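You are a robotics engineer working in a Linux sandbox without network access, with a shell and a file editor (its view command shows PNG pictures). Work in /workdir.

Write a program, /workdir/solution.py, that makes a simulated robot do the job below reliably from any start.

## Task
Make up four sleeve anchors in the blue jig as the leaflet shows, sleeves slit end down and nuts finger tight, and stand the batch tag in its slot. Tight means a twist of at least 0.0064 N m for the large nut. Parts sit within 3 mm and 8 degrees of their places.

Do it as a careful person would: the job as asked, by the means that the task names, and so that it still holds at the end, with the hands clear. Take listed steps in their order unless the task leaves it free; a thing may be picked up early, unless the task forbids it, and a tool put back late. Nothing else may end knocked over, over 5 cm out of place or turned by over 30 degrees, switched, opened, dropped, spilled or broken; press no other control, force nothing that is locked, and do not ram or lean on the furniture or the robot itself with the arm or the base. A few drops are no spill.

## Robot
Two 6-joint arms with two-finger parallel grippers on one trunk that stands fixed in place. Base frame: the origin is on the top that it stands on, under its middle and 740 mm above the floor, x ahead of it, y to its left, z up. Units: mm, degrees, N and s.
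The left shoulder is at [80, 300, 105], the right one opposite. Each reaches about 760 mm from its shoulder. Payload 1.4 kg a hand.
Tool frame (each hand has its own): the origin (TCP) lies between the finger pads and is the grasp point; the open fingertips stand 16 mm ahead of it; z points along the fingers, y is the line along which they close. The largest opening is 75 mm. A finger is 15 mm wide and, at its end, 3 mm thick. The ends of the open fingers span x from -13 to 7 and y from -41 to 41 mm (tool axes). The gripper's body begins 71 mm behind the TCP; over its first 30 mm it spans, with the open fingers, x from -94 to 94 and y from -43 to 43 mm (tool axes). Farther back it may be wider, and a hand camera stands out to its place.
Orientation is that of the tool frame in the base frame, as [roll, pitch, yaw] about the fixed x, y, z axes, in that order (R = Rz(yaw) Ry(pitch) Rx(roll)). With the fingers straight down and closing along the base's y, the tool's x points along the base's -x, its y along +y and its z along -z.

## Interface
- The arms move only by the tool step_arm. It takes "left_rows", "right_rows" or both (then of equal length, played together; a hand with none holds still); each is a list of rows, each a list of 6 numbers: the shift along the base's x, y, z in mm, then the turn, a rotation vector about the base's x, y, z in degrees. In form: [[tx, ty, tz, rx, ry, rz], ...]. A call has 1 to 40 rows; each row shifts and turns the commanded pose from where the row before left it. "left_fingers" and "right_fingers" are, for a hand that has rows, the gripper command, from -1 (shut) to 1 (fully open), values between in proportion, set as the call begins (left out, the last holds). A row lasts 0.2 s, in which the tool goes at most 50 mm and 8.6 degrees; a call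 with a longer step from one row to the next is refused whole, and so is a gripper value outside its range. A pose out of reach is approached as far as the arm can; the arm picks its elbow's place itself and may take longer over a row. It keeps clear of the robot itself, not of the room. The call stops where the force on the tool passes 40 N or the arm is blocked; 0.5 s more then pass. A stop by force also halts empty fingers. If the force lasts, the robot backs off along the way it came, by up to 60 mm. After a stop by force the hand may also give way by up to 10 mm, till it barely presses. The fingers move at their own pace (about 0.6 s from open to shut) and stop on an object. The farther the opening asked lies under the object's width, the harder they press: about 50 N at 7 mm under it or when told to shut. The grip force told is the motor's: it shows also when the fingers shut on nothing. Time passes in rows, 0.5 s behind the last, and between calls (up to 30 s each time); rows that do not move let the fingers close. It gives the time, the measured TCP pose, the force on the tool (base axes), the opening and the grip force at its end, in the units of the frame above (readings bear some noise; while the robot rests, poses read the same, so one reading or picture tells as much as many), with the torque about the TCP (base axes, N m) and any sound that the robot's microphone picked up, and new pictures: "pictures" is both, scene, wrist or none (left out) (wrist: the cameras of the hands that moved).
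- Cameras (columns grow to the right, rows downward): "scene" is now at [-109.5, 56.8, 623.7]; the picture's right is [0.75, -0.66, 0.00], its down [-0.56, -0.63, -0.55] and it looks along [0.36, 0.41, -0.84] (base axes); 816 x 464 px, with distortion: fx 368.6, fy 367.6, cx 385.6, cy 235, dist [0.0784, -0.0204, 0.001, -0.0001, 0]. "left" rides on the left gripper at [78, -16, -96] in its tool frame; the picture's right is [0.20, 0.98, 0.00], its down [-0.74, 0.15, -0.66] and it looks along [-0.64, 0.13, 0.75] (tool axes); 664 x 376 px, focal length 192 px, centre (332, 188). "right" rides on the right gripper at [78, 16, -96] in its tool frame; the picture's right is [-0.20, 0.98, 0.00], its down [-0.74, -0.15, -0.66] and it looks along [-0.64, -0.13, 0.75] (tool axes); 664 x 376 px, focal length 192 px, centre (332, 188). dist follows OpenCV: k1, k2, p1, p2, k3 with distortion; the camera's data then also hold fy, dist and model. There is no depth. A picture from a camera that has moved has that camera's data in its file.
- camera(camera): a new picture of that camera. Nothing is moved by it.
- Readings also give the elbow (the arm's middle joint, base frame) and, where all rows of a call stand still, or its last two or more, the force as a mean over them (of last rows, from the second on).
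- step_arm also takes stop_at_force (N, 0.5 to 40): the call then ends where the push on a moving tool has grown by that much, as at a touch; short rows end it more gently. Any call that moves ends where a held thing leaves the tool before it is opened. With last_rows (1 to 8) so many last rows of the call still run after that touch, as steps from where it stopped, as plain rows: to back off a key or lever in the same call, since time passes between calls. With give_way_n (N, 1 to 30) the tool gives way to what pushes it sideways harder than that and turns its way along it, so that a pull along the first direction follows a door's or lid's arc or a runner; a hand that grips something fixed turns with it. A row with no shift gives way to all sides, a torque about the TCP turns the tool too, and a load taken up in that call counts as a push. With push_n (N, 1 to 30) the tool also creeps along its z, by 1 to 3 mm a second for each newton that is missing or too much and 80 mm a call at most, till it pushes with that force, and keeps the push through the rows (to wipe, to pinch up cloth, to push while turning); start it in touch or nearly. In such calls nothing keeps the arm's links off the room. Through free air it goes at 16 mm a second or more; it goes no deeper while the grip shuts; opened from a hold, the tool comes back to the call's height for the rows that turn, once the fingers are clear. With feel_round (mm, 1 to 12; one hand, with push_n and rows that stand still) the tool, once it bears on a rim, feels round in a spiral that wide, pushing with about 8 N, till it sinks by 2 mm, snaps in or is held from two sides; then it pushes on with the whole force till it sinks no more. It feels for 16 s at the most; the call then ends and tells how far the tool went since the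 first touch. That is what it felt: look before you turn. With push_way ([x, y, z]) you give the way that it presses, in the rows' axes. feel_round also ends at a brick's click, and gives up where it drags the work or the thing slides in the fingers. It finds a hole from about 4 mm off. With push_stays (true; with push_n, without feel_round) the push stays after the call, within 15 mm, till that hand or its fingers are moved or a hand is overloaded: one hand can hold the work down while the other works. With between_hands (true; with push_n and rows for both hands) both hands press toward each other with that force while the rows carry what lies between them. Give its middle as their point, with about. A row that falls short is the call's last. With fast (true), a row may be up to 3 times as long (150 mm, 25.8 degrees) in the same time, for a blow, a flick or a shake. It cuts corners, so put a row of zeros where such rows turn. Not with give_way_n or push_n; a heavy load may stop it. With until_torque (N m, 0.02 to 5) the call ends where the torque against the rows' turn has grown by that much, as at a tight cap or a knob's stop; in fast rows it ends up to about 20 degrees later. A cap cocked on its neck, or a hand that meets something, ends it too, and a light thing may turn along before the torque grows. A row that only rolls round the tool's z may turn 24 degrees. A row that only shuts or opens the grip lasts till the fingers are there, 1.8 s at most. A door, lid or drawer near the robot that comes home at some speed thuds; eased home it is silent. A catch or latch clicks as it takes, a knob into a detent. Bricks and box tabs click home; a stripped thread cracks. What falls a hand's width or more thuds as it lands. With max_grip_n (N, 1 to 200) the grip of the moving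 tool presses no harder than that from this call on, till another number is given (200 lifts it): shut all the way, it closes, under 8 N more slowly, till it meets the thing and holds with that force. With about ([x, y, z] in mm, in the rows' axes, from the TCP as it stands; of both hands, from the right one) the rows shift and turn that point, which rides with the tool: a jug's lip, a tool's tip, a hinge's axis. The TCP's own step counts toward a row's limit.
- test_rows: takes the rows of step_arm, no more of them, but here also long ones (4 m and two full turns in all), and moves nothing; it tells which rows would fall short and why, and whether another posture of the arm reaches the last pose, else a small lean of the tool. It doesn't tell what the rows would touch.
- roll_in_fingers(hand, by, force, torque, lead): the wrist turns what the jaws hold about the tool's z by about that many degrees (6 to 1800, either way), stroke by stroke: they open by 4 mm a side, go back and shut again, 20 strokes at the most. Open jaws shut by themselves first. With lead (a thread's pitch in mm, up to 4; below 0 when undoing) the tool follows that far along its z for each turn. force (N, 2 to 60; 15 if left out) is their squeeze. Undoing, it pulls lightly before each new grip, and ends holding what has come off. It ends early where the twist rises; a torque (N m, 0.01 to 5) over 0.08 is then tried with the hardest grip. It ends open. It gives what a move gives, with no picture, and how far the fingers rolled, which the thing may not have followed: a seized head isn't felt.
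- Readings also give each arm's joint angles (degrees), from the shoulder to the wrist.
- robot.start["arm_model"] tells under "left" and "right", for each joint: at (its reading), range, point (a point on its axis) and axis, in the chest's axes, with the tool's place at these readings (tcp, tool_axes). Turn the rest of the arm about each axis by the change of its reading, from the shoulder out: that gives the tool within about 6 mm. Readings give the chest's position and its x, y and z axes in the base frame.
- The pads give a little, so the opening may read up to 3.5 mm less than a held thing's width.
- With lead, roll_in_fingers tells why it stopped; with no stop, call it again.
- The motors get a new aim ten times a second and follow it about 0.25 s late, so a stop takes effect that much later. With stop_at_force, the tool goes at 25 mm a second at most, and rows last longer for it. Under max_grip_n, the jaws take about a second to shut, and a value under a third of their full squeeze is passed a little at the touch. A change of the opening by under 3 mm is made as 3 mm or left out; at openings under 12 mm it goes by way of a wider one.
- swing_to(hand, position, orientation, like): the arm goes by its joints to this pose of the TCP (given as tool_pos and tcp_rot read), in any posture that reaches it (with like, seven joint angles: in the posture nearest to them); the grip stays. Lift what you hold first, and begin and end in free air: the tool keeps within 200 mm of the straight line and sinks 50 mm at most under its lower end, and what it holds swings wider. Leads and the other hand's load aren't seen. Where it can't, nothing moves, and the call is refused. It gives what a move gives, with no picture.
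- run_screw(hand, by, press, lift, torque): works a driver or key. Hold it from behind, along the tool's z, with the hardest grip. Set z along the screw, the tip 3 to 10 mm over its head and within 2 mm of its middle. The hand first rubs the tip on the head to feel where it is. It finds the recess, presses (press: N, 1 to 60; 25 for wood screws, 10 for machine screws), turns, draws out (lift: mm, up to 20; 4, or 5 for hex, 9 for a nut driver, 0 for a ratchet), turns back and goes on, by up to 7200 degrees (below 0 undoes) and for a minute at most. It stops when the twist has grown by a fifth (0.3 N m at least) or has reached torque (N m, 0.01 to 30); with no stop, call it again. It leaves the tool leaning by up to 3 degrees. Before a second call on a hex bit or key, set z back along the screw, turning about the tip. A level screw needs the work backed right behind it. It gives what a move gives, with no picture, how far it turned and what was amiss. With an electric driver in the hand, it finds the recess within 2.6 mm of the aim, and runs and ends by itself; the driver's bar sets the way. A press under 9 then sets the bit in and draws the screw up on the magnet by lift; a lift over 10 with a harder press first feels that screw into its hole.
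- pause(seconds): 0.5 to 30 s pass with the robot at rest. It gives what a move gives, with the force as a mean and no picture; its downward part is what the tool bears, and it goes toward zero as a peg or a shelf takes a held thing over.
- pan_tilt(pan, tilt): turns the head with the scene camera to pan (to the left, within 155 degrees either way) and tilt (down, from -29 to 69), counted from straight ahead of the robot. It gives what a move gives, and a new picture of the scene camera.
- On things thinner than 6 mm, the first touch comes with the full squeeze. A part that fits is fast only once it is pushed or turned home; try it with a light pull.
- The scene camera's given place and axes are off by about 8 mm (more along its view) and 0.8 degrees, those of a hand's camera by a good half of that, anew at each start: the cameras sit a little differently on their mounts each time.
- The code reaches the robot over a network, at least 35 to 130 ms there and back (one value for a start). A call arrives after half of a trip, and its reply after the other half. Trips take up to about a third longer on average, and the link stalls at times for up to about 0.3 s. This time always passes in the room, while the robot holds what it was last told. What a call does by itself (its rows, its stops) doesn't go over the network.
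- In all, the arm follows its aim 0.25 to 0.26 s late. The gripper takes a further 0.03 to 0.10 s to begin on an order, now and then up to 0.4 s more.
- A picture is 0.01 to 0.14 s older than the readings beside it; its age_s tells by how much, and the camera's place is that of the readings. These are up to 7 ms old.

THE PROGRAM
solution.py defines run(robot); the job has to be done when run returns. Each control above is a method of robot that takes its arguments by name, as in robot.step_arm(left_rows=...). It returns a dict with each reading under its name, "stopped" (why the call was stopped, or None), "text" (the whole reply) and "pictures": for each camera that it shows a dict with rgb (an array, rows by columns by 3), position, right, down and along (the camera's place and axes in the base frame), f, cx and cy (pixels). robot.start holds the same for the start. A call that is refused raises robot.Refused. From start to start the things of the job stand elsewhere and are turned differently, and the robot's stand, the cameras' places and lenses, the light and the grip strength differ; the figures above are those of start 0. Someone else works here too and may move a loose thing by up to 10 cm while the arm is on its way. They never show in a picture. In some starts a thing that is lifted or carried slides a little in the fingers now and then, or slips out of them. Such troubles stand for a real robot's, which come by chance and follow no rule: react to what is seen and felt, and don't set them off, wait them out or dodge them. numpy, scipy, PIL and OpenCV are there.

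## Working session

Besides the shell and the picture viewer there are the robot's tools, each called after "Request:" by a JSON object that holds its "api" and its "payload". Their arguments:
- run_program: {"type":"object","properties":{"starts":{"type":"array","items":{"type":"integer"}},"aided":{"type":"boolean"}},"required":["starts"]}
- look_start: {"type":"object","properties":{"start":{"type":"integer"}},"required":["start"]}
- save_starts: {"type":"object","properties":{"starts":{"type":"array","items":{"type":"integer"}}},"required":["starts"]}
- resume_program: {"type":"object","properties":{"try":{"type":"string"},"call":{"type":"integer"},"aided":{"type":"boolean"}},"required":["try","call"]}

Start 0 reads:
time: 0.0
left_tool_pos: [397.9, 295.6, 127.9]
left_tcp_rot: [-179.5, -0.7, -179.9]
left_ft_force: [-0.3, -0.3, -0.2]
left_wrist_torque: [-0.03, 0.02, -0.01]
left_gripper_width: 75.0
left_finger_force: 0.0
left_joint angles: [0.5, 25.6, 0.0, 72.7, 82.5, 89.5, 0.5]
left_elbow: [193.9, 299.0, 343.0]
right_tool_pos: [396.2, -295.6, 125.9]
right_tcp_rot: [179.7, -1.0, -180.0]
right_ft_force: [0.2, 0.6, -0.3]
right_wrist_torque: [0.01, -0.02, -0.01]
right_gripper_width: 75.0
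right_finger_force: 0.1
right_joint angles: [0.5, 25.4, 0.0, 73.4, 82.2, 89.7, 0.6]
right_elbow: [193.0, -299.0, 344.0]
chest position: [0.2, 0.1, 105.0]
chest axes: [[1.0, 0.0, 0.0], [0.0, 1.0, 0.0], [0.0, 0.0, 1.0]]
head pan, tilt: [48.4, 56.7]
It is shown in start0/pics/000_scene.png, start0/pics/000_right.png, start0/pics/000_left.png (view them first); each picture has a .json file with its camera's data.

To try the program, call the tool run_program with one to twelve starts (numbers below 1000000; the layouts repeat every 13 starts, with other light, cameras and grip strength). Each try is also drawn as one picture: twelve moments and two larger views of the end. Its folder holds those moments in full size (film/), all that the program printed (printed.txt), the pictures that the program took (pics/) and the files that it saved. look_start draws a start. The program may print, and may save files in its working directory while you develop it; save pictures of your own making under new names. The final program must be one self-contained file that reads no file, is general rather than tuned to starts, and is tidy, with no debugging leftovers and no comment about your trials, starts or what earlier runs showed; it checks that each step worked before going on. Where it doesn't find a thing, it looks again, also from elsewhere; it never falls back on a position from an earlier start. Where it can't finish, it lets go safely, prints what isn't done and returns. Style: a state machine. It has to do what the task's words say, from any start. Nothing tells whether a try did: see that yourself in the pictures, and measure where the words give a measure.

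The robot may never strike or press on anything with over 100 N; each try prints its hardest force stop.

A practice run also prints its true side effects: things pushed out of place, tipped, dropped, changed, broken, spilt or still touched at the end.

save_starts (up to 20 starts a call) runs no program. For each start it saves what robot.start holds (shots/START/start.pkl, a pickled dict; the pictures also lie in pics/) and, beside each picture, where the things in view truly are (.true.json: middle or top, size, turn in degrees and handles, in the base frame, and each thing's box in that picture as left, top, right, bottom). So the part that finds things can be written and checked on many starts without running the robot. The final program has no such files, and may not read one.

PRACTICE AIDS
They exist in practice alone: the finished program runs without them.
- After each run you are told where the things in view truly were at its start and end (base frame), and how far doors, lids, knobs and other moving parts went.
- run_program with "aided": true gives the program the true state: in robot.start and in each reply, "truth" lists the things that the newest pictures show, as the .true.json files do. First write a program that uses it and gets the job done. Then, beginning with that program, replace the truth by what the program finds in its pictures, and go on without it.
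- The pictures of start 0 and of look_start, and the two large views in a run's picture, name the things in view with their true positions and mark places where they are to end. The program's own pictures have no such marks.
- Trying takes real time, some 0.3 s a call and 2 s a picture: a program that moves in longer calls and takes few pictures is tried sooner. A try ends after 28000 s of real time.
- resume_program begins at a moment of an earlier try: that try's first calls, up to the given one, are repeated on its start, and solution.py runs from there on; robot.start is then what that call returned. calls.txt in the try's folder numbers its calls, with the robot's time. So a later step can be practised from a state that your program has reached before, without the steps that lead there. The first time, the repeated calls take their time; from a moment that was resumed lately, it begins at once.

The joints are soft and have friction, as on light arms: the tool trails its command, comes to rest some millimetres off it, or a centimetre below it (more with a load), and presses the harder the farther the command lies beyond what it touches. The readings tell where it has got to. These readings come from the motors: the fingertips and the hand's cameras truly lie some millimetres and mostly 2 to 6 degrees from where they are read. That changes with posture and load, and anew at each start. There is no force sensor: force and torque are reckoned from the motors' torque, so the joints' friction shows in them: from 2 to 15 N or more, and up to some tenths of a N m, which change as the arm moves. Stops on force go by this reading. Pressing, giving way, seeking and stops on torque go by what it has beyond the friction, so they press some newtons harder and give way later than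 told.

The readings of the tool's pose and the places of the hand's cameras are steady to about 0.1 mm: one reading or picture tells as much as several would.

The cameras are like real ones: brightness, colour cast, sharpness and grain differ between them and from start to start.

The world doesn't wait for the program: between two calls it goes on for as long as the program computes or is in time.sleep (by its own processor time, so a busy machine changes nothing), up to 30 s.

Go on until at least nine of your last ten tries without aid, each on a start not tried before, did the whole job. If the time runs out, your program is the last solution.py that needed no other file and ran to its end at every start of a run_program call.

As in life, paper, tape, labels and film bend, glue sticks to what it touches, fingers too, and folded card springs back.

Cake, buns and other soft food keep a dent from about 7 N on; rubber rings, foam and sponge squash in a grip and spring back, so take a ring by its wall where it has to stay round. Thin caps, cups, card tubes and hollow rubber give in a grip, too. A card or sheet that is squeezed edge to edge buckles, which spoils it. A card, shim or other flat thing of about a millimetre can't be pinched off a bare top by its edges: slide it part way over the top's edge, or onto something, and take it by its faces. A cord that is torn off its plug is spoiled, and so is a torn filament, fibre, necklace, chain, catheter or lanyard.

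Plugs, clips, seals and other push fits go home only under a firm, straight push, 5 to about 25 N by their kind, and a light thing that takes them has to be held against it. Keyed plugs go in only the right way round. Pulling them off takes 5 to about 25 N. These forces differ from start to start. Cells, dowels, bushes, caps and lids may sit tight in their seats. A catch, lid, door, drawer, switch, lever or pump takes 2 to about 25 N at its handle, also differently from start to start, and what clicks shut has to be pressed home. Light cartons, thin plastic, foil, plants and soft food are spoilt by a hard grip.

```bash
cd /workdir; ls -laR . | head -50; cat start0/pics/*.json; nproc; free -g; python3 -c "import cv2, scipy, numpy; print(cv2.__version__, scipy.__version__, numpy.__version__)"
```

```text
.:
total 16
drwxr-xr-x  4 agent agent 4096 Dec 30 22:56 .
drwxr-xr-x 22 root  root  4096 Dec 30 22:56 ..
drwxr-xr-x  2 agent agent 4096 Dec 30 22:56 pics
drwxr-xr-x  3 agent agent 4096 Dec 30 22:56 start0

./pics:
total 8
drwxr-xr-x 2 agent agent 4096 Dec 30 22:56 .
drwxr-xr-x 4 agent agent 4096 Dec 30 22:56 ..

./start0:
total 12
drwxr-xr-x 3 agent agent 4096 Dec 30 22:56 .
drwxr-xr-x 4 agent agent 4096 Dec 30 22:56 ..
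drwxr-xr-x 2 agent agent 4096 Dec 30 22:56 pics

./start0/pics:
total 1120
drwxr-xr-x 2 agent agent   4096 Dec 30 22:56 .
drwxr-xr-x 3 agent agent   4096 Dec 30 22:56 ..
-rw-r--r-- 1 agent agent    194 Jan  1  1970 000_left.json
-rw-r--r-- 1 agent agent 277170 Jan  1  1970 000_left.png
-rw-r--r-- 1 agent agent    195 Jan  1  1970 000_right.json
-rw-r--r-- 1 agent agent 310548 Jan  1  1970 000_right.png
-rw-r--r-- 1 agent agent    270 Jan  1  1970 000_scene.json
-rw-r--r-- 1 agent agent 535961 Jan  1  1970 000_scene.png
{"position": [321.3, 279.7, 225.0], "right": [-0.2044, 0.9789, -0.0053], "down": [0.7467, 0.1594, 0.6458], "along": [0.633, 0.128, -0.7635], "f": 192.4, "cx": 332.0, "cy": 188.0, "age_s": 0.022}{"position": [319.2, -279.3, 224.2], "right": [0.2035, 0.9791, 0.0012], "down": [0.75, -0.1566, 0.6427], "along": [0.6294, -0.1299, -0.7661], "f": 192.4, "cx": 332.0, "cy": 188.0, "age_s": 0.033}{"position": [-109.5, 56.8, 623.7], "right": [0.7477, -0.664, 0.0], "down": [-0.5553, -0.6253, -0.5483], "along": [0.3641, 0.41, -0.8363], "f": 368.6, "cx": 385.6, "cy": 235.0, "fy": 367.6, "dist": [0.0784, -0.0204, 0.001, -0.0001, 0], "model": "radial", "age_s": 0.043}2
               total        used        free      shared  buff/cache   available
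Mem:               3           0           3           0           0           3
Swap:              0           0           0
4.12.0 1.16.1 2.3.5
```

View /workdir/start0/pics/000_scene.png

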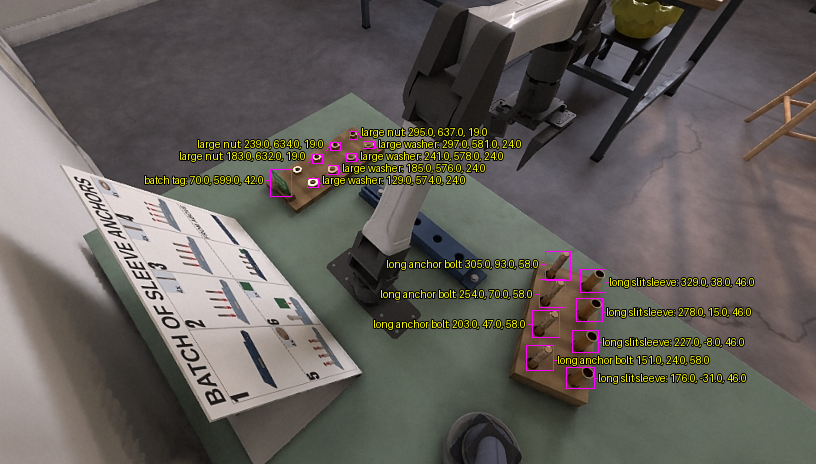

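View /workdir/start0/pics/000_right.png

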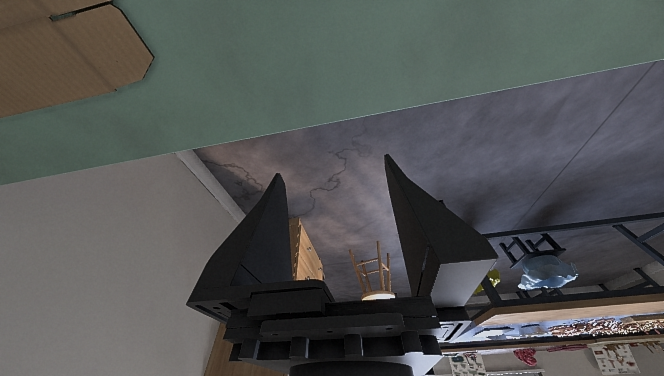

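View /workdir/start0/pics/000_left.png

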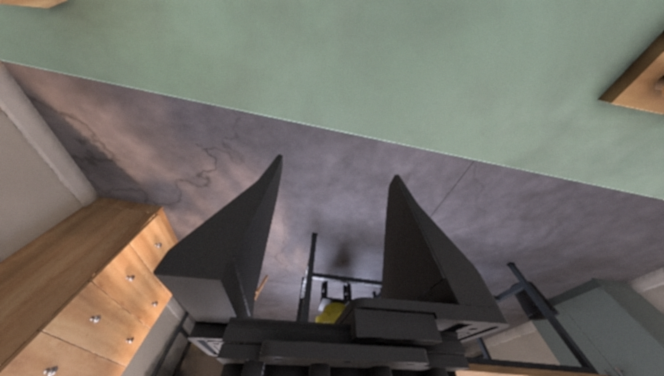

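Request:
{"api": "save_starts", "payload": {"starts": [0,1,2,3,4,5,6,7,8,9,10,11,12]}}

```text
shots/0: start.pkl, pics/000_scene.true.json, pics/000_right.true.json, pics/000_left.true.json
shots/1: start.pkl, pics/000_scene.true.json, pics/000_right.true.json, pics/000_left.true.json
shots/2: start.pkl, pics/000_scene.true.json, pics/000_right.true.json, pics/000_left.true.json
shots/3: start.pkl, pics/000_scene.true.json, pics/000_right.true.json, pics/000_left.true.json
shots/4: start.pkl, pics/000_scene.true.json, pics/000_right.true.json, pics/000_left.true.json
shots/5: start.pkl, pics/000_scene.true.json, pics/000_right.true.json, pics/000_left.true.json
shots/6: start.pkl, pics/000_scene.true.json, pics/000_right.true.json, pics/000_left.true.json
shots/7: start.pkl, pics/000_scene.true.json, pics/000_right.true.json, pics/000_left.true.json
shots/8: start.pkl, pics/000_scene.true.json, pics/000_right.true.json, pics/000_left.true.json
shots/9: start.pkl, pics/000_scene.true.json, pics/000_right.true.json, pics/000_left.true.json
shots/10: start.pkl, pics/000_scene.true.json, pics/000_right.true.json, pics/000_left.true.json
shots/11: start.pkl, pics/000_scene.true.json, pics/000_right.true.json, pics/000_left.true.json
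shots/12: start.pkl, pics/000_scene.true.json, pics/000_right.true.json, pics/000_left.true.json
```

Request:
{"api": "look_start", "payload": {"start": 1}}

```text
time: 0.0
left_tool_pos: [396.6, 296.0, 127.7]
left_tcp_rot: [-179.7, -1.0, 180.0]
left_ft_force: [0.3, 0.0, -1.2]
left_wrist_torque: [0.01, 0.03, -0.01]
left_gripper_width: 75.0
left_finger_force: 0.1
left_joint angles: [0.4, 25.6, 0.0, 72.7, 82.7, 89.6, 0.5]
left_elbow: [193.8, 299.0, 342.9]
right_tool_pos: [397.6, -295.5, 125.0]
right_tcp_rot: [179.6, -0.8, 179.9]
right_ft_force: [-0.1, -0.5, 0.3]
right_wrist_torque: [0.01, -0.03, 0.02]
right_gripper_width: 75.0
right_finger_force: 0.0
right_joint angles: [0.5, 25.5, 0.0, 73.4, 81.9, 89.6, 0.6]
right_elbow: [194.2, -299.0, 342.8]
chest position: [-0.2, 0.2, 105.0]
chest axes: [[1.0, 0.0, 0.0], [0.0, 1.0, 0.0], [0.0, 0.0, 1.0]]
head pan, tilt: [37.3, 51.7]
pictures: runs/002_start1/pics/000_scene.png, runs/002_start1/pics/000_right.png, runs/002_start1/pics/000_left.png
```

```bash
cd /workdir; cat shots/0/pics/000_scene.true.json; echo; cat shots/1/pics/000_scene.true.json; echo; python3 -c "
import pickle
s=pickle.load(open('shots/0/start.pkl','rb'))
for k,v in s.items():
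    if k=='pictures':
        for c,p in v.items(): print(c,{a:(b.shape if hasattr(b,'shape') and a=='rgb' else b) for a,b in p.items()})
    else: print(k,repr(v))
"; ls -R shots/0 runs
```

```text
{"time_s": 0.0, "things": [{"name": "long anchor bolt", "centre": [305.0, 93.0, 58.0], "size": [16.0, 16.0, 100.0], "yaw": 114.0, "tilt": 0, "foot_top_z": [8.0, 108.0], "box": [545, 251, 570, 280]}, {"name": "long slit sleeve", "centre": [329.0, 38.0, 46.0], "size": [16.0, 16.0, 76.0], "yaw": 124.0, "tilt": 0, "foot_top_z": [8.0, 84.0], "box": [580, 269, 605, 292]}, {"name": "large washer", "centre": [297.0, 581.0, 24.0], "size": [24.0, 24.0, 2.0], "yaw": 92.0, "tilt": 0, "foot_top_z": [23.0, 26.0], "box": [363, 141, 374, 148]}, {"name": "long anchor bolt", "centre": [254.0, 70.0, 58.0], "size": [16.0, 16.0, 100.0], "yaw": 114.0, "tilt": 0, "foot_top_z": [8.0, 108.0], "box": [539, 279, 565, 307]}, {"name": "long slit sleeve", "centre": [278.0, 15.0, 46.0], "size": [16.0, 16.0, 76.0], "yaw": 89.0, "tilt": 0, "foot_top_z": [8.0, 84.0], "box": [576, 298, 602, 321]}, {"name": "large washer", "centre": [241.0, 578.0, 24.0], "size": [24.0, 24.0, 2.0], "yaw": 92.0, "tilt": 0, "foot_top_z": [23.0, 26.0], "box": [346, 153, 356, 161]}, {"name": "long anchor bolt", "centre": [203.0, 47.0, 58.0], "size": [16.0, 16.0, 100.0], "yaw": 114.0, "tilt": 0, "foot_top_z": [8.0, 108.0], "box": [532, 310, 559, 337]}, {"name": "long slit sleeve", "centre": [227.0, -8.0, 46.0], "size": [16.0, 16.0, 76.0], "yaw": 149.0, "tilt": 0, "foot_top_z": [8.0, 84.0], "box": [572, 330, 598, 352]}, {"name": "large washer", "centre": [185.0, 576.0, 24.0], "size": [24.0, 24.0, 2.0], "yaw": 92.0, "tilt": 0, "foot_top_z": [23.0, 26.0], "box": [327, 165, 338, 174]}, {"name": "long anchor bolt", "centre": [151.0, 24.0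, 58.0], "size": [16.0, 16.0, 100.0], "yaw": 114.0, "tilt": 0, "foot_top_z": [8.0, 108.0], "box": [526, 345, 553, 370]}, {"name": "long slit sleeve", "centre": [176.0, -31.0, 46.0], "size": [16.0, 16.0, 76.0], "yaw": 114.0, "tilt": 0, "foot_top_z": [8.0, 84.0], "box": [566, 367, 594, 388]}, {"name": "large washer", "centre": [129.0, 574.0, 24.0], "size": [24.0, 24.0, 2.0], "yaw": 92.0, "tilt": 0, "foot_top_z": [23.0, 26.0], "box": [307, 178, 318, 187]}, {"name": "batch tag", "centre": [70.0, 599.0, 42.0], "size": [50.0, 2.0, 56.0], "yaw": 92.0, "tilt": 0, "foot_top_z": [14.0, 70.0], "box": [270, 169, 291, 196]}, {"name": "large nut", "centre": [295.0, 637.0, 19.0], "size": [19.0, 22.0, 10.0], "yaw": 92.0, "tilt": 0, "foot_top_z": [14.0, 24.0], "box": [349, 131, 357, 139]}, {"name": "large nut", "centre": [239.0, 634.0, 19.0], "size": [19.0, 22.0, 10.0], "yaw": 105.0, "tilt": 0, "foot_top_z": [14.0, 24.0], "box": [330, 142, 340, 150]}, {"name": "large nut", "centre": [183.0, 632.0, 19.0], "size": [19.0, 22.0, 10.0], "yaw": 118.0, "tilt": 0, "foot_top_z": [14.0, 24.0], "box": [312, 154, 322, 163]}]}
{"time_s": 0.0, "things": [{"name": "long anchor bolt", "centre": [330.0, 58.0, 58.0], "size": [16.0, 16.0, 100.0], "yaw": 115.0, "tilt": 0, "foot_top_z": [8.0, 108.0], "box": [508, 262, 528, 288]}, {"name": "long slit sleeve", "centre": [355.0, 3.0, 46.0], "size": [16.0, 16.0, 76.0], "yaw": 125.0, "tilt": 0, "foot_top_z": [8.0, 84.0], "box": [540, 273, 560, 294]}, {"name": "large washer", "centre": [356.0, 565.0, 24.0], "size": [24.0, 24.0, 2.0], "yaw": 93.0, "tilt": 0, "foot_top_z": [23.0, 26.0]}, {"name": "long anchor bolt", "centre": [280.0, 34.0, 58.0], "size": [16.0, 16.0, 100.0], "yaw": 115.0, "tilt": 0, "foot_top_z": [8.0, 108.0], "box": [508, 287, 529, 314]}, {"name":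 "long slit sleeve", "centre": [305.0, -20.0, 46.0], "size": [16.0, 16.0, 76.0], "yaw": 90.0, "tilt": 0, "foot_top_z": [8.0, 84.0], "box": [542, 300, 563, 321]}, {"name": "large washer", "centre": [300.0, 562.0, 24.0], "size": [24.0, 24.0, 2.0], "yaw": 93.0, "tilt": 0, "foot_top_z": [23.0, 26.0], "box": [319, 184, 328, 191]}, {"name": "long anchor bolt", "centre": [229.0, 11.0, 58.0], "size": [16.0, 16.0, 100.0], "yaw": 115.0, "tilt": 0, "foot_top_z": [8.0, 108.0], "box": [508, 317, 531, 342]}, {"name": "long slit sleeve", "centre": [254.0, -44.0, 46.0], "size": [16.0, 16.0, 76.0], "yaw": 150.0, "tilt": 0, "foot_top_z": [8.0, 84.0], "box": [544, 329, 566, 351]}, {"name": "large washer", "centre": [244.0, 560.0, 24.0], "size": [24.0, 24.0, 2.0], "yaw": 93.0, "tilt": 0, "foot_top_z": [23.0, 26.0], "box": [304, 197, 313, 204]}, {"name": "long anchor bolt", "centre": [178.0, -12.0, 58.0], "size": [16.0, 16.0, 100.0], "yaw": 115.0, "tilt": 0, "foot_top_z": [8.0, 108.0], "box": [508, 350, 532, 375]}, {"name": "long slit sleeve", "centre": [203.0, -67.0, 46.0], "size": [16.0, 16.0, 76.0], "yaw": 115.0, "tilt": 0, "foot_top_z": [8.0, 84.0], "box": [545, 363, 570, 385]}, {"name": "large washer", "centre": [188.0, 557.0, 24.0], "size": [24.0, 24.0, 2.0], "yaw": 93.0, "tilt": 0, "foot_top_z": [23.0, 26.0], "box": [287, 210, 297, 218]}, {"name": "batch tag", "centre": [129.0, 582.0, 42.0], "size": [50.0, 2.0, 56.0], "yaw": 93.0, "tilt": 0, "foot_top_z": [14.0, 70.0], "box": [251, 205, 273, 229]}, {"name": "large nut", "centre": [353.0, 621.0, 19.0], "size": [19.0, 22.0, 10.0], "yaw": 93.0, "tilt": 0, "foot_top_z": [14.0, 24.0], "box": [318, 165, 326, 173]}, {"name": "large nut", "centre": [297.0, 618.0, 19.0], "size": [19.0, 22.0, 10.0], "yaw": 106.0, "tilt": 0, "foot_top_z": [14.0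, 24.0], "box": [304, 177, 313, 185]}, {"name": "large nut", "centre": [241.0, 615.0, 19.0], "size": [19.0, 22.0, 10.0], "yaw": 119.0, "tilt": 0, "foot_top_z": [14.0, 24.0], "box": [288, 189, 297, 197]}]}
stopped None
text 'time: 0.0\nleft_tool_pos: [397.9, 295.6, 127.9]\nleft_tcp_rot: [-179.5, -0.7, -179.9]\nleft_ft_force: [-0.3, -0.3, -0.2]\nleft_wrist_torque: [-0.03, 0.02, -0.01]\nleft_gripper_width: 75.0\nleft_finger_force: 0.0\nleft_joint angles: [0.5, 25.6, 0.0, 72.7, 82.5, 89.5, 0.5]\nleft_elbow: [193.9, 299.0, 343.0]\nright_tool_pos: [396.2, -295.6, 125.9]\nright_tcp_rot: [179.7, -1.0, -180.0]\nright_ft_force: [0.2, 0.6, -0.3]\nright_wrist_torque: [0.01, -0.02, -0.01]\nright_gripper_width: 75.0\nright_finger_force: 0.1\nright_joint angles: [0.5, 25.4, 0.0, 73.4, 82.2, 89.7, 0.6]\nright_elbow: [193.0, -299.0, 344.0]\nchest position: [0.2, 0.1, 105.0]\nchest axes: [[1.0, 0.0, 0.0], [0.0, 1.0, 0.0], [0.0, 0.0, 1.0]]\nhead pan, tilt: [48.4, 56.7]'
time 0.0
left_tool_pos [397.9, 295.6, 127.9]
left_tcp_rot [-179.5, -0.7, -179.9]
left_ft_force [-0.3, -0.3, -0.2]
left_wrist_torque [-0.03, 0.02, -0.01]
left_gripper_width 75.0
left_finger_force 0.0
left_joint angles [0.5, 25.6, 0.0, 72.7, 82.5, 89.5, 0.5]
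left_elbow [193.9, 299.0, 343.0]
right_tool_pos [396.2, -295.6, 125.9]
right_tcp_rot [179.7, -1.0, -180.0]
right_ft_force [0.2, 0.6, -0.3]
right_wrist_torque [0.01, -0.02, -0.01]
right_gripper_width 75.0
right_finger_force 0.1
right_joint angles [0.5, 25.4, 0.0, 73.4, 82.2, 89.7, 0.6]
right_elbow [193.0, -299.0, 344.0]
chest position [0.2, 0.1, 105.0]
chest axes [[1.0, 0.0, 0.0], [0.0, 1.0, 0.0], [0.0, 0.0, 1.0]]
head pan, tilt [48.4, 56.7]
scene {'position': array([-109.5,   56.8,  623.7]), 'right': array([ 0.7477, -0.664 ,  0.    ]), 'down': array([-0.5553, -0.6253, -0.5483]), 'along': array([ 0.3641,  0.41  , -0.8363]), 'f': 368.6, 'cx': 385.6, 'cy': 235.0, 'fy': 367.6, 'dist': array([ 0.0784, -0.0204,  0.001 , -0.0001,  0.    ]), 'model': 'radial', 'age_s': 0.043, 'rgb': (464, 816, 3)}
right {'position': array([ 319.2, -279.3,  224.2]), 'right': array([0.2035, 0.9791, 0.0012]), 'down': array([ 0.75  , -0.1566,  0.6427]), 'along': array([ 0.6294, -0.1299, -0.7661]), 'f': 192.4, 'cx': 332.0, 'cy': 188.0, 'age_s': 0.033, 'rgb': (376, 664, 3)}
left {'position': array([321.3, 279.7, 225. ]), 'right': array([-0.2044,  0.9789, -0.0053]), 'down': array([0.7467, 0.1594, 0.6458]), 'along': array([ 0.633 ,  0.128 , -0.7635]), 'f': 192.4, 'cx': 332.0, 'cy': 188.0, 'age_s': 0.022, 'rgb': (376, 664, 3)}
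arm_model {'left': {'at': [0.46, 25.56, 0.0, 72.67, 82.48, 89.54, 0.54], 'range': [[-148.0, 173.0], [-88.0, 118.0], [0.0, 0.0], [2.0, 175.0], [-88.0, 88.0], [2.0, 178.0], [-118.0, 118.0]], 'point': [[60.0, 300.0, -40.9], [80.0, 299.8, 0.0], [80.0, 299.8, 0.0], [193.9, 298.9, 238.2], [445.0, 296.9, 262.5], [483.6, 296.6, 188.0], [443.6, 296.6, 153.2]], 'axis': [[0.0, 0.0, -1.0], [0.0081, 1.0, 0.0], [0.0, 0.0, 0.0], [0.0081, 1.0, 0.0], [0.0081, 1.0, 0.0], [0.9999, -0.0081, -0.0123], [0.0124, 0.0079, 0.9999]], 'slides': [False, False, False, False, False, False, False], 'tcp': [398.0, 295.5, 22.8], 'tool_axes': [[-0.9999, -0.0013, 0.0124], [-0.0014, 1.0, -0.0079], [-0.0124, -0.0079, -0.9999]]}, 'right': {'at': [0.51, 25.37, 0.0, 73.39, 82.22, 89.71, 0.56], 'range': [[-148.0, 173.0], [-88.0, 118.0], [0.0, 0.0], [2.0, 175.0], [-88.0, 88.0], [2.0, 178.0], [-118.0, 118.0]], 'point': [[60.0, -300.0, -40.9], [80.0, -299.8, 0.0], [80.0, -299.8, 0.0], [193.1, -298.8, 238.6], [444.4, -296.5, 260.5], [482.6, -296.2, 185.9], [442.5, -296.4, 151.3]], 'axis': [[0.0, 0.0, 1.0], [-0.009, 1.0, 0.0], [0.0, 0.0, 0.0], [-0.009, 1.0, 0.0], [-0.009, 1.0, 0.0], [-0.9998, -0.009, 0.0173], [-0.0173, 0.0049, -0.9998]], 'slides': [False, False, False, False, False, False, False], 'tcp': [396.2, -295.7, 21.0], 'tool_axes': [[-0.9999, 0.0007, 0.0173], [0.0008, 1.0, 0.0049], [-0.0173, 0.0049, -0.9998]]}}
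runs:
002_start1

runs/002_start1:
pics

runs/002_start1/pics:
000_left.json
000_left.png
000_right.json
000_right.png
000_scene.json
000_scene.png

shots/0:
pics
start.pkl

shots/0/pics:
000_left.json
000_left.png
000_left.true.json
000_right.json
000_right.png
000_right.true.json
000_scene.json
000_scene.png
000_scene.true.json
```

View /workdir/runs/002_start1/pics/000_scene.png

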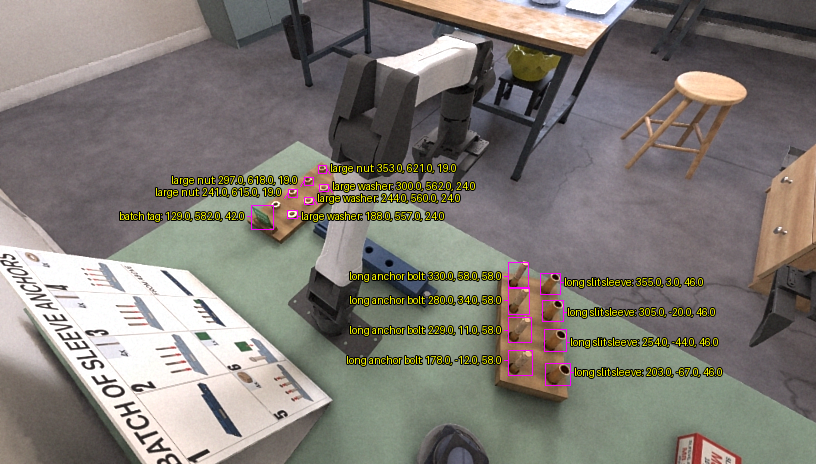

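```bash
cd /workdir; mkdir -p tmp; python3 -c "
import pickle,cv2,numpy as np,json
ims=[]
for i in range(13):
    s=pickle.load(open(f'shots/{i}/start.pkl','rb'))
    im=s['pictures']['scene']['rgb'].copy()
    cv2.putText(im,str(i),(10,30),0,1,(255,255,0),2)
    ims.append(im)
    p=s['pictures']['scene']
    print(i,s['head pan, tilt'],p['position'],p['f'],p['cx'],p['cy'],p['dist'],s['left_tool_pos'],s['right_tool_pos'],[ (s['pictures'][k]['f'],s['pictures'][k]['rgb'].shape) for k in ('left','right')])
    t=json.load(open(f'shots/{i}/pics/000_scene.true.json'))['things']
    d={}
    for x in t: d.setdefault(x['name'],[]).append((*[int(v) for v in x['centre']],int(x['yaw'])))
    for k,v in d.items(): print('    ',k,v)
ims+= [np.zeros_like(ims[0])]*3
for k in range(2):
    a=ims[k*6+1:k*6+7]
    m=np.vstack([np.hstack(a[j*2:j*2+2]) for j in range(3)])
    cv2.imwrite(f'tmp/m{k}.png',m[:,:,::-1])
"
```

```text
0 [48.4, 56.7] [-109.5   56.8  623.7] 368.6 385.6 235.0 [ 0.0784 -0.0204  0.001  -0.0001  0.    ] [397.9, 295.6, 127.9] [396.2, -295.6, 125.9] [(192.4, (376, 664, 3)), (192.4, (376, 664, 3))]
     long anchor bolt [(305, 93, 58, 114), (254, 70, 58, 114), (203, 47, 58, 114), (151, 24, 58, 114)]
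     long slit sleeve [(329, 38, 46, 124), (278, 15, 46, 89), (227, -8, 46, 149), (176, -31, 46, 114)]
     large washer [(297, 581, 24, 92), (241, 578, 24, 92), (185, 576, 24, 92), (129, 574, 24, 92)]
     batch tag [(70, 599, 42, 92)]
     large nut [(295, 637, 19, 92), (239, 634, 19, 105), (183, 632, 19, 118)]
1 [37.3, 51.7] [-94.9  49.6 630.7] 329.4 385.6 235.0 [ 0.0784 -0.0204  0.001  -0.0001  0.    ] [396.6, 296.0, 127.7] [397.6, -295.5, 125.0] [(192.4, (376, 664, 3)), (192.4, (376, 664, 3))]
     long anchor bolt [(330, 58, 58, 115), (280, 34, 58, 115), (229, 11, 58, 115), (178, -12, 58, 115)]
     long slit sleeve [(355, 3, 46, 125), (305, -20, 46, 90), (254, -44, 46, 150), (203, -67, 46, 115)]
     large washer [(356, 565, 24, 93), (300, 562, 24, 93), (244, 560, 24, 93), (188, 557, 24, 93)]
     batch tag [(129, 582, 42, 93)]
     large nut [(353, 621, 19, 93), (297, 618, 19, 106), (241, 615, 19, 119)]
2 [41.8, 53.8] [-100.8   53.   627.6] 287.6 385.6 235.0 [ 0.0784 -0.0204  0.001  -0.0001  0.    ] [397.7, 296.1, 130.0] [396.1, -295.9, 124.6] [(192.4, (376, 664, 3)), (192.4, (376, 664, 3))]
     long anchor bolt [(280, -20, 58, 51), (236, 15, 58, 51), (192, 50, 58, 51), (148, 85, 58, 51)]
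     long slit sleeve [(242, -67, 46, 61), (198, -32, 46, 26), (155, 3, 46, 86), (111, 38, 46, 51)]
     large washer [(352, 611, 24, 91), (296, 610, 24, 91), (240, 609, 24, 91), (184, 608, 24, 91)]
     batch tag [(125, 635, 42, 91)]
     large nut [(351, 667, 19, 91), (295, 666, 19, 104), (239, 665, 19, 117)]
3 [60.6, 58.3] [-123.6   64.6  621.7] 285.6 385.6 235.0 [ 0.0784 -0.0204  0.001  -0.0001  0.    ] [395.8, 295.9, 132.4] [395.5, -295.7, 130.0] [(192.4, (376, 664, 3)), (192.4, (376, 664, 3))]
     long anchor bolt [(270, 123, 58, 84), (215, 129, 58, 84), (159, 135, 58, 84), (103, 141, 58, 84)]
     long slit sleeve [(264, 64, 46, 94), (208, 69, 46, 59), (153, 75, 46, 119), (97, 81, 46, 84)]
     large washer [(295, 560, 24, 87), (239, 563, 24, 87), (183, 566, 24, 87), (127, 568, 24, 87)]
     batch tag [(70, 599, 42, 87)]
     large nut [(297, 616, 19, 87), (241, 619, 19, 100), (185, 622, 19, 113)]
4 [24.3, 56.7] [-90.6  31.4 623.6] 289.8 385.6 235.0 [ 0.0784 -0.0204  0.001  -0.0001  0.    ] [398.4, 296.2, 120.5] [396.2, -295.9, 115.0] [(192.4, (376, 664, 3)), (192.4, (376, 664, 3))]
     long anchor bolt [(317, -90, 58, 81), (262, -81, 58, 81), (207, -71, 58, 81), (152, -62, 58, 81)]
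     long slit sleeve [(308, -149, 46, 91), (252, -140, 46, 56), (197, -131, 46, 116), (142, -122, 46, 81)]
     large washer [(293, 465, 24, 89), (237, 467, 24, 89), (181, 468, 24, 89), (125, 469, 24, 89)]
     batch tag [(68, 499, 42, 89)]
     large nut [(294, 521, 19, 89), (238, 523, 19, 102), (182, 524, 19, 115)]
5 [27.5, 60.7] [-97.   32.8 618.6] 335.7 385.6 235.0 [ 0.0784 -0.0204  0.001  -0.0001  0.    ] [396.8, 296.2, 128.7] [396.8, -296.1, 125.1] [(192.4, (376, 664, 3)), (192.4, (376, 664, 3))]
     long anchor bolt [(358, 35, 58, 96), (302, 29, 58, 96), (246, 24, 58, 96), (191, 18, 58, 96)]
     long slit sleeve [(364, -25, 46, 106), (308, -30, 46, 71), (252, -36, 46, 131), (197, -42, 46, 96)]
     large washer [(253, 547, 24, 101), (198, 536, 24, 101), (143, 526, 24, 101), (88, 515, 24, 101)]
     batch tag [(26, 531, 42, 101)]
     large nut [(242, 602, 19, 101), (187, 591, 19, 114), (132, 580, 19, 127)]
6 [18.1, 65.4] [-98.6  20.1 613. ] 311.6 385.6 235.0 [ 0.0784 -0.0204  0.001  -0.0001  0.    ] [396.9, 296.3, 129.7] [396.1, -295.5, 124.2] [(192.4, (376, 664, 3)), (192.4, (376, 664, 3))]
     long anchor bolt [(287, -99, 58, 72), (234, -82, 58, 72), (180, -65, 58, 72), (127, -48, 58, 72)]
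     long slit sleeve [(269, -157, 46, 82), (215, -139, 46, 47), (162, -122, 46, 107), (109, -105, 46, 72)]
     large washer [(140, 453, 24, 85), (84, 458, 24, 85)]
     batch tag [(29, 491, 42, 85)]
     large nut [(201, 503, 19, 98), (145, 508, 19, 111), (89, 514, 19, 124)]
     red box [(215, -380, 21, -176)]
     drilled bolt holder [(198, -102, 17, 72)]
7 [22.4, 58.3] [-91.5  28.3 621.7] 337.4 385.6 235.0 [ 0.0784 -0.0204  0.001  -0.0001  0.    ] [394.7, 296.1, 128.2] [397.3, -296.0, 119.2] [(192.4, (376, 664, 3)), (192.4, (376, 664, 3))]
     long anchor bolt [(289, 32, 58, 87), (233, 35, 58, 87), (177, 37, 58, 87), (121, 40, 58, 87)]
     long slit sleeve [(286, -28, 46, 97), (231, -25, 46, 62), (175, -23, 46, 122), (119, -20, 46, 87)]
     large washer [(284, 590, 24, 111), (231, 570, 24, 111), (179, 549, 24, 111), (127, 529, 24, 111)]
     batch tag [(63, 534, 42, 111)]
     large nut [(263, 642, 19, 111), (211, 622, 19, 124), (159, 602, 19, 137)]
8 [38.6, 56.7] [-100.6   47.4  623.7] 354.7 385.6 235.0 [ 0.0784 -0.0204  0.001  -0.0001  0.    ] [397.4, 295.7, 119.5] [396.7, -296.2, 124.5] [(192.4, (376, 664, 3)), (192.4, (376, 664, 3))]
     long anchor bolt [(323, 21, 58, 123), (276, -10, 58, 123), (230, -41, 58, 123), (183, -71, 58, 123)]
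     long slit sleeve [(356, -29, 46, 133), (309, -60, 46, 98), (263, -91, 46, 158), (216, -122, 46, 123)]
     large washer [(195, 462, 24, 58), (147, 491, 24, 58), (99, 521, 24, 58), (52, 550, 24, 58)]
     batch tag [(17, 604, 42, 58)]
     large nut [(224, 509, 19, 58), (177, 539, 19, 71), (129, 568, 19, 84)]
9 [28.5, 47.9] [-84.5  41.  636.2] 326.2 385.6 235.0 [ 0.0784 -0.0204  0.001  -0.0001  0.    ] [396.3, 296.1, 126.0] [397.7, -296.3, 108.8] [(192.4, (376, 664, 3)), (192.4, (376, 664, 3))]
     long anchor bolt [(315, 175, 58, 125), (269, 143, 58, 125), (222, 112, 58, 125), (176, 80, 58, 125)]
     long slit sleeve [(349, 126, 46, 135), (303, 94, 46, 100), (256, 62, 46, 160), (210, 30, 46, 125)]
     large washer [(315, 630, 24, 122), (268, 601, 24, 122), (220, 571, 24, 122), (172, 542, 24, 122)]
     batch tag [(108, 535, 42, 122)]
     large nut [(286, 678, 19, 122), (238, 648, 19, 135), (190, 619, 19, 148)]
10 [34.2, 61.4] [-102.1   39.4  617.7] 281.0 385.6 235.0 [ 0.0784 -0.0204  0.001  -0.0001  0.    ] [395.2, 295.9, 126.7] [397.7, -296.4, 121.2] [(192.4, (376, 664, 3)), (192.4, (376, 664, 3))]
     long anchor bolt [(318, 127, 58, 87), (262, 130, 58, 87), (206, 133, 58, 87), (150, 137, 58, 87)]
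     long slit sleeve [(315, 67, 46, 97), (259, 70, 46, 62), (203, 74, 46, 122), (147, 77, 46, 87)]
     large washer [(314, 673, 24, 116), (263, 648, 24, 116), (213, 624, 24, 116), (163, 599, 24, 116)]
     batch tag [(98, 599, 42, 116)]
     large nut [(289, 723, 19, 116), (239, 699, 19, 129), (189, 674, 19, 142)]
11 [36.1, 65.2] [-107.6   38.3  613.3] 280.7 385.6 235.0 [ 0.0784 -0.0204  0.001  -0.0001  0.    ] [396.9, 296.2, 115.5] [397.3, -296.6, 120.8] [(192.4, (376, 664, 3)), (192.4, (376, 664, 3))]
     long anchor bolt [(246, 115, 58, 118), (197, 88, 58, 118), (148, 62, 58, 118), (99, 35, 58, 118)]
     long slit sleeve [(275, 62, 46, 128), (226, 35, 46, 93), (176, 9, 46, 153), (127, -18, 46, 118)]
     large washer [(264, 586, 24, 72), (210, 604, 24, 72), (157, 621, 24, 72), (104, 638, 24, 72)]
     batch tag [(57, 682, 42, 72)]
     large nut [(281, 640, 19, 72), (227, 657, 19, 85), (174, 674, 19, 98)]
12 [28.9, 50.2] [-86.8  40.3 632.8] 298.7 385.6 235.0 [ 0.0784 -0.0204  0.001  -0.0001  0.    ] [395.2, 295.9, 118.9] [397.6, -296.0, 123.7] [(192.4, (376, 664, 3)), (192.4, (376, 664, 3))]
     long anchor bolt [(349, 44, 58, 106), (296, 28, 58, 106), (242, 13, 58, 106), (188, -2, 58, 106)]
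     long slit sleeve [(366, -14, 46, 116), (312, -29, 46, 81), (258, -45, 46, 141), (204, -60, 46, 106)]
     large washer [(325, 533, 24, 113), (274, 511, 24, 113), (222, 489, 24, 113), (171, 467, 24, 113)]
     batch tag [(106, 470, 42, 113)]
     large nut [(303, 584, 19, 113), (252, 562, 19, 126), (200, 540, 19, 139)]
```

View /workdir/tmp/m0.png

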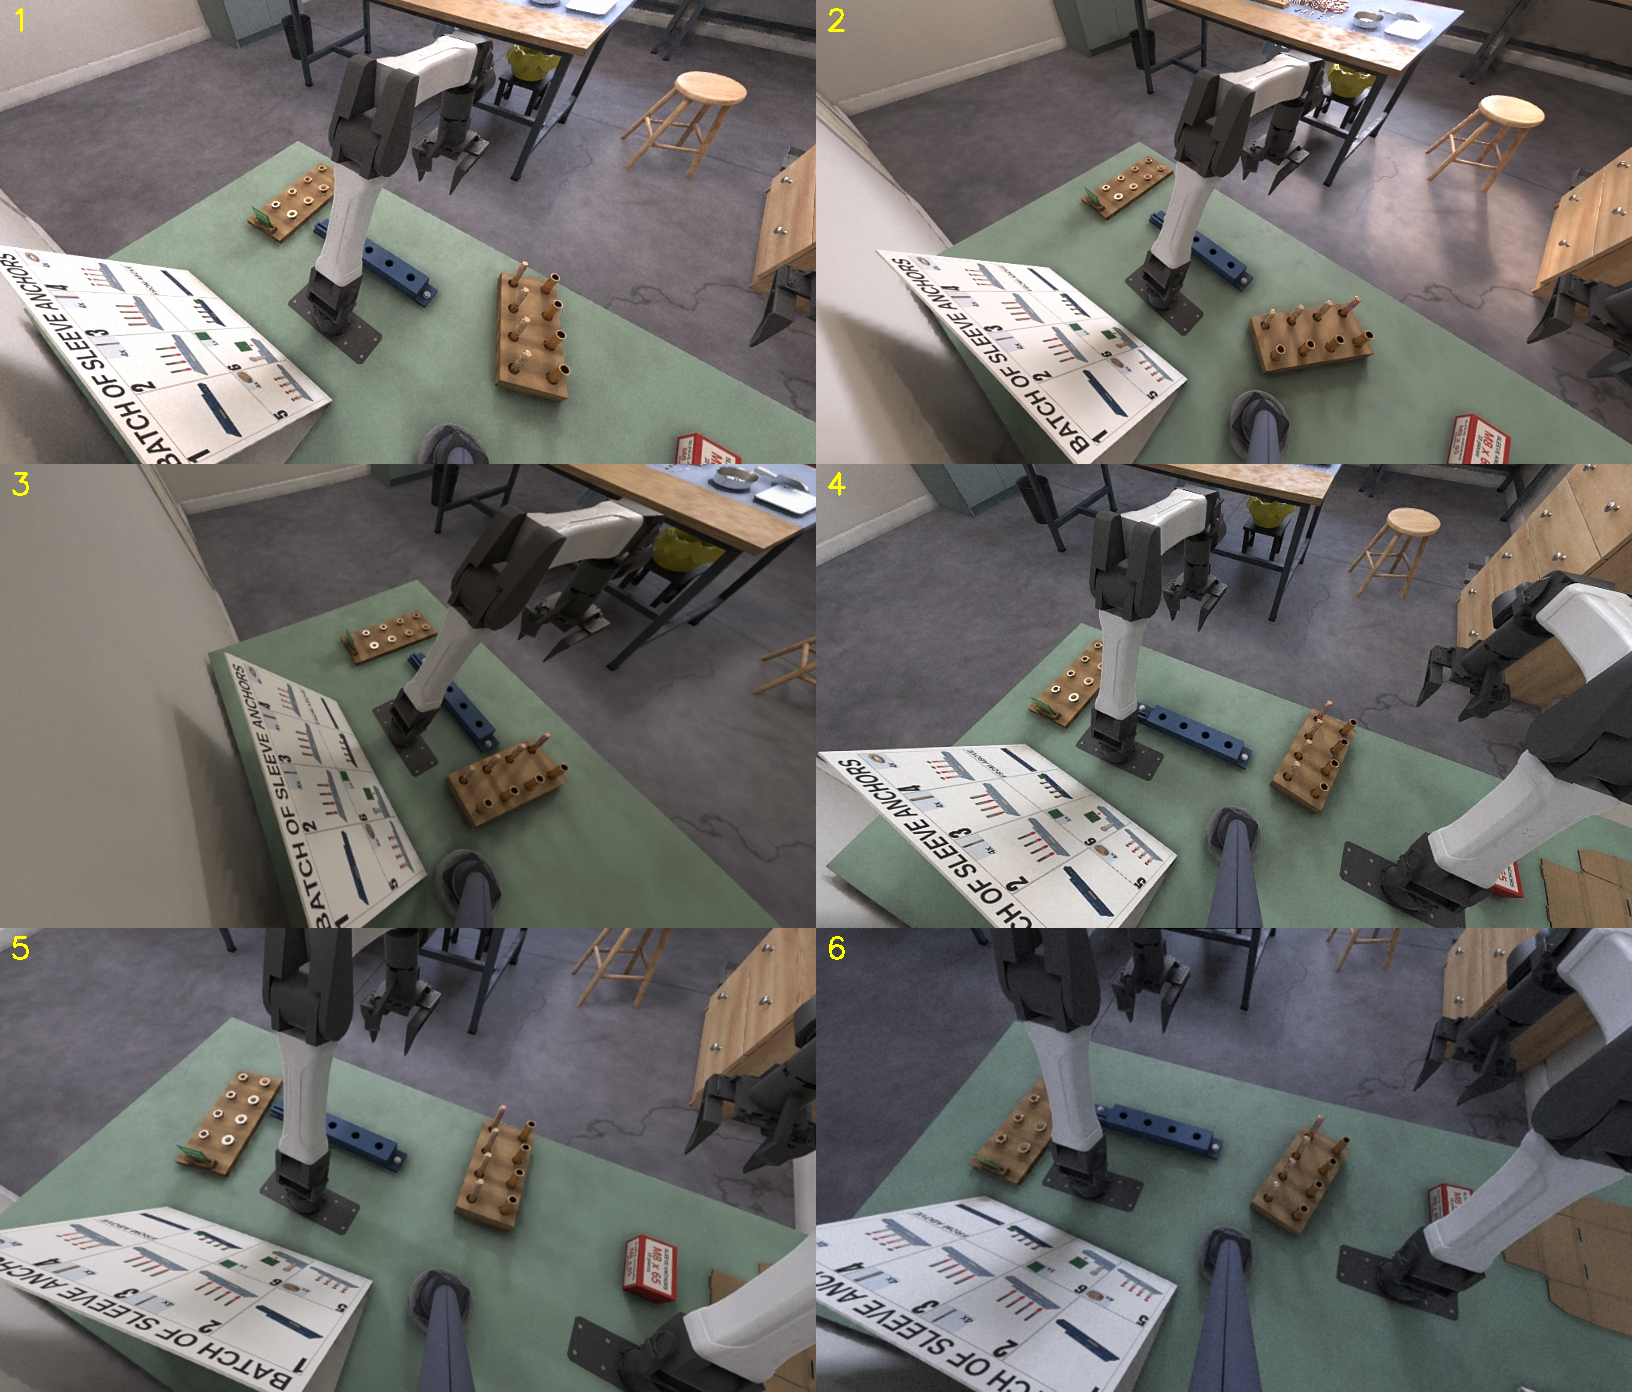

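View /workdir/tmp/m1.png

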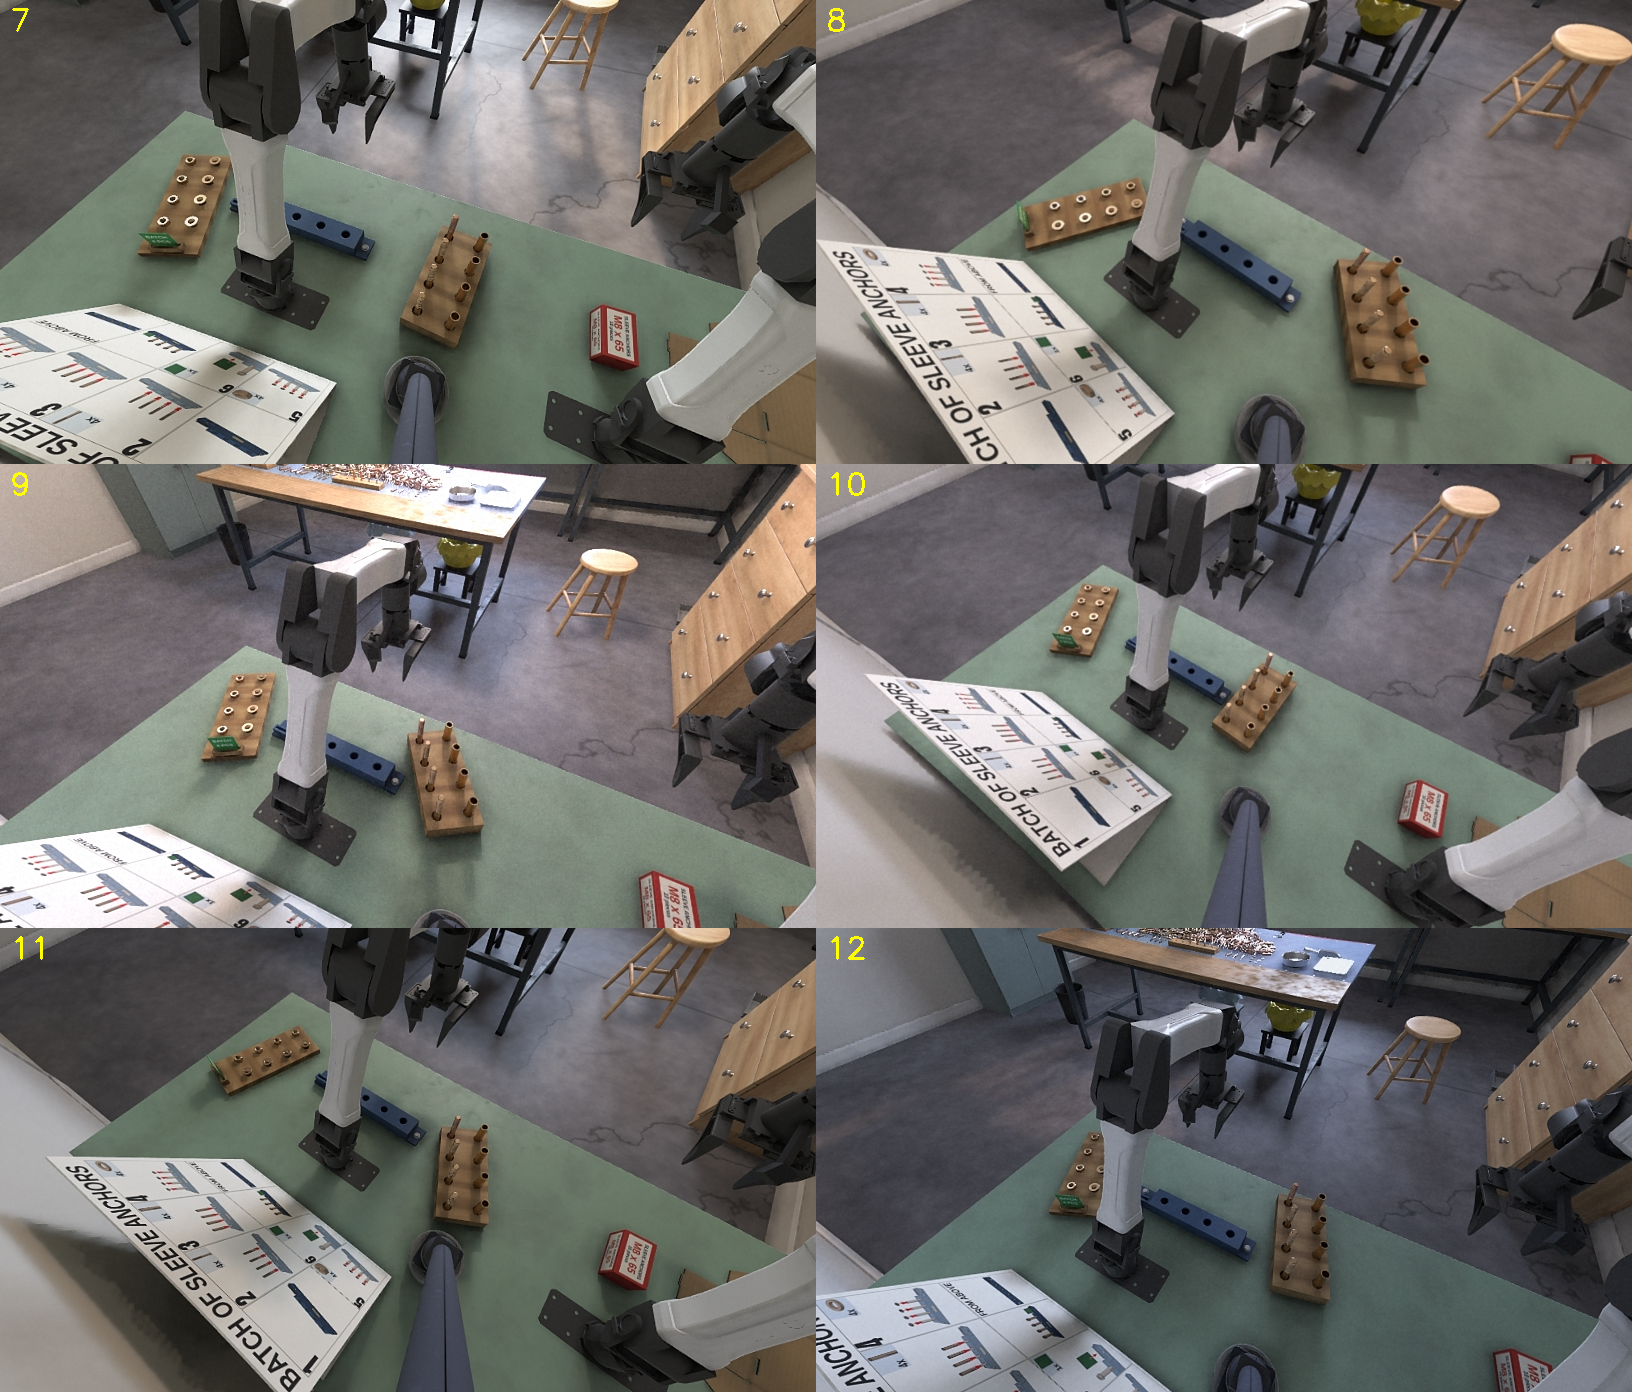

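```bash
cd /workdir; cat > solution.py <<'EOF'
import numpy as np, pickle
from scipy.spatial.transform import Rotation as Rot
def run(robot):
    log=[]
    for pan,tilt in [(90,60),(110,60),(100,69),(70,50)]:
        r=robot.pan_tilt(pan=pan,tilt=tilt); log.append(r)
    print(r['text'])
    r=robot.step_arm(left_rows=[[-10,0,8,0,0,0]]*12+[[0]*6]*2,pictures='both'); log.append(r); print(r['text'])
    r=robot.step_arm(left_rows=[[-5,0,-5,0,0,0]]*10+[[0]*6]*2,pictures='wrist'); log.append(r); print(r['text'])
    r=robot.step_arm(left_rows=[[-2,0,-5,0,0,0]]*10+[[0]*6]*2,pictures='wrist'); log.append(r); print(r['text'])
    r=robot.step_arm(left_rows=[[0,0,0,0,0,0]]*5,left_fingers=-1,pictures='wrist'); log.append(r); print(r['text'])
    r=robot.step_arm(left_rows=[[0,0,10,0,0,0]]*5+[[0,-25,0,0,0,-5]]*10+[[0]*6]*2,left_fingers=1,pictures='both'); log.append(r); print(r['text'])
    r=robot.step_arm(left_rows=[[0,25,0,0,0,5]]*20+[[0]*6]*2,pictures='both'); log.append(r); print(r['text'])
    print(r.keys())
    print(robot.test_rows(left_rows=[[0,0,-100,0,0,0],[0,0,0,0,0,90]]))
    pickle.dump(log,open('log.pkl','wb'))
EOF
```

```text
(no output)
```

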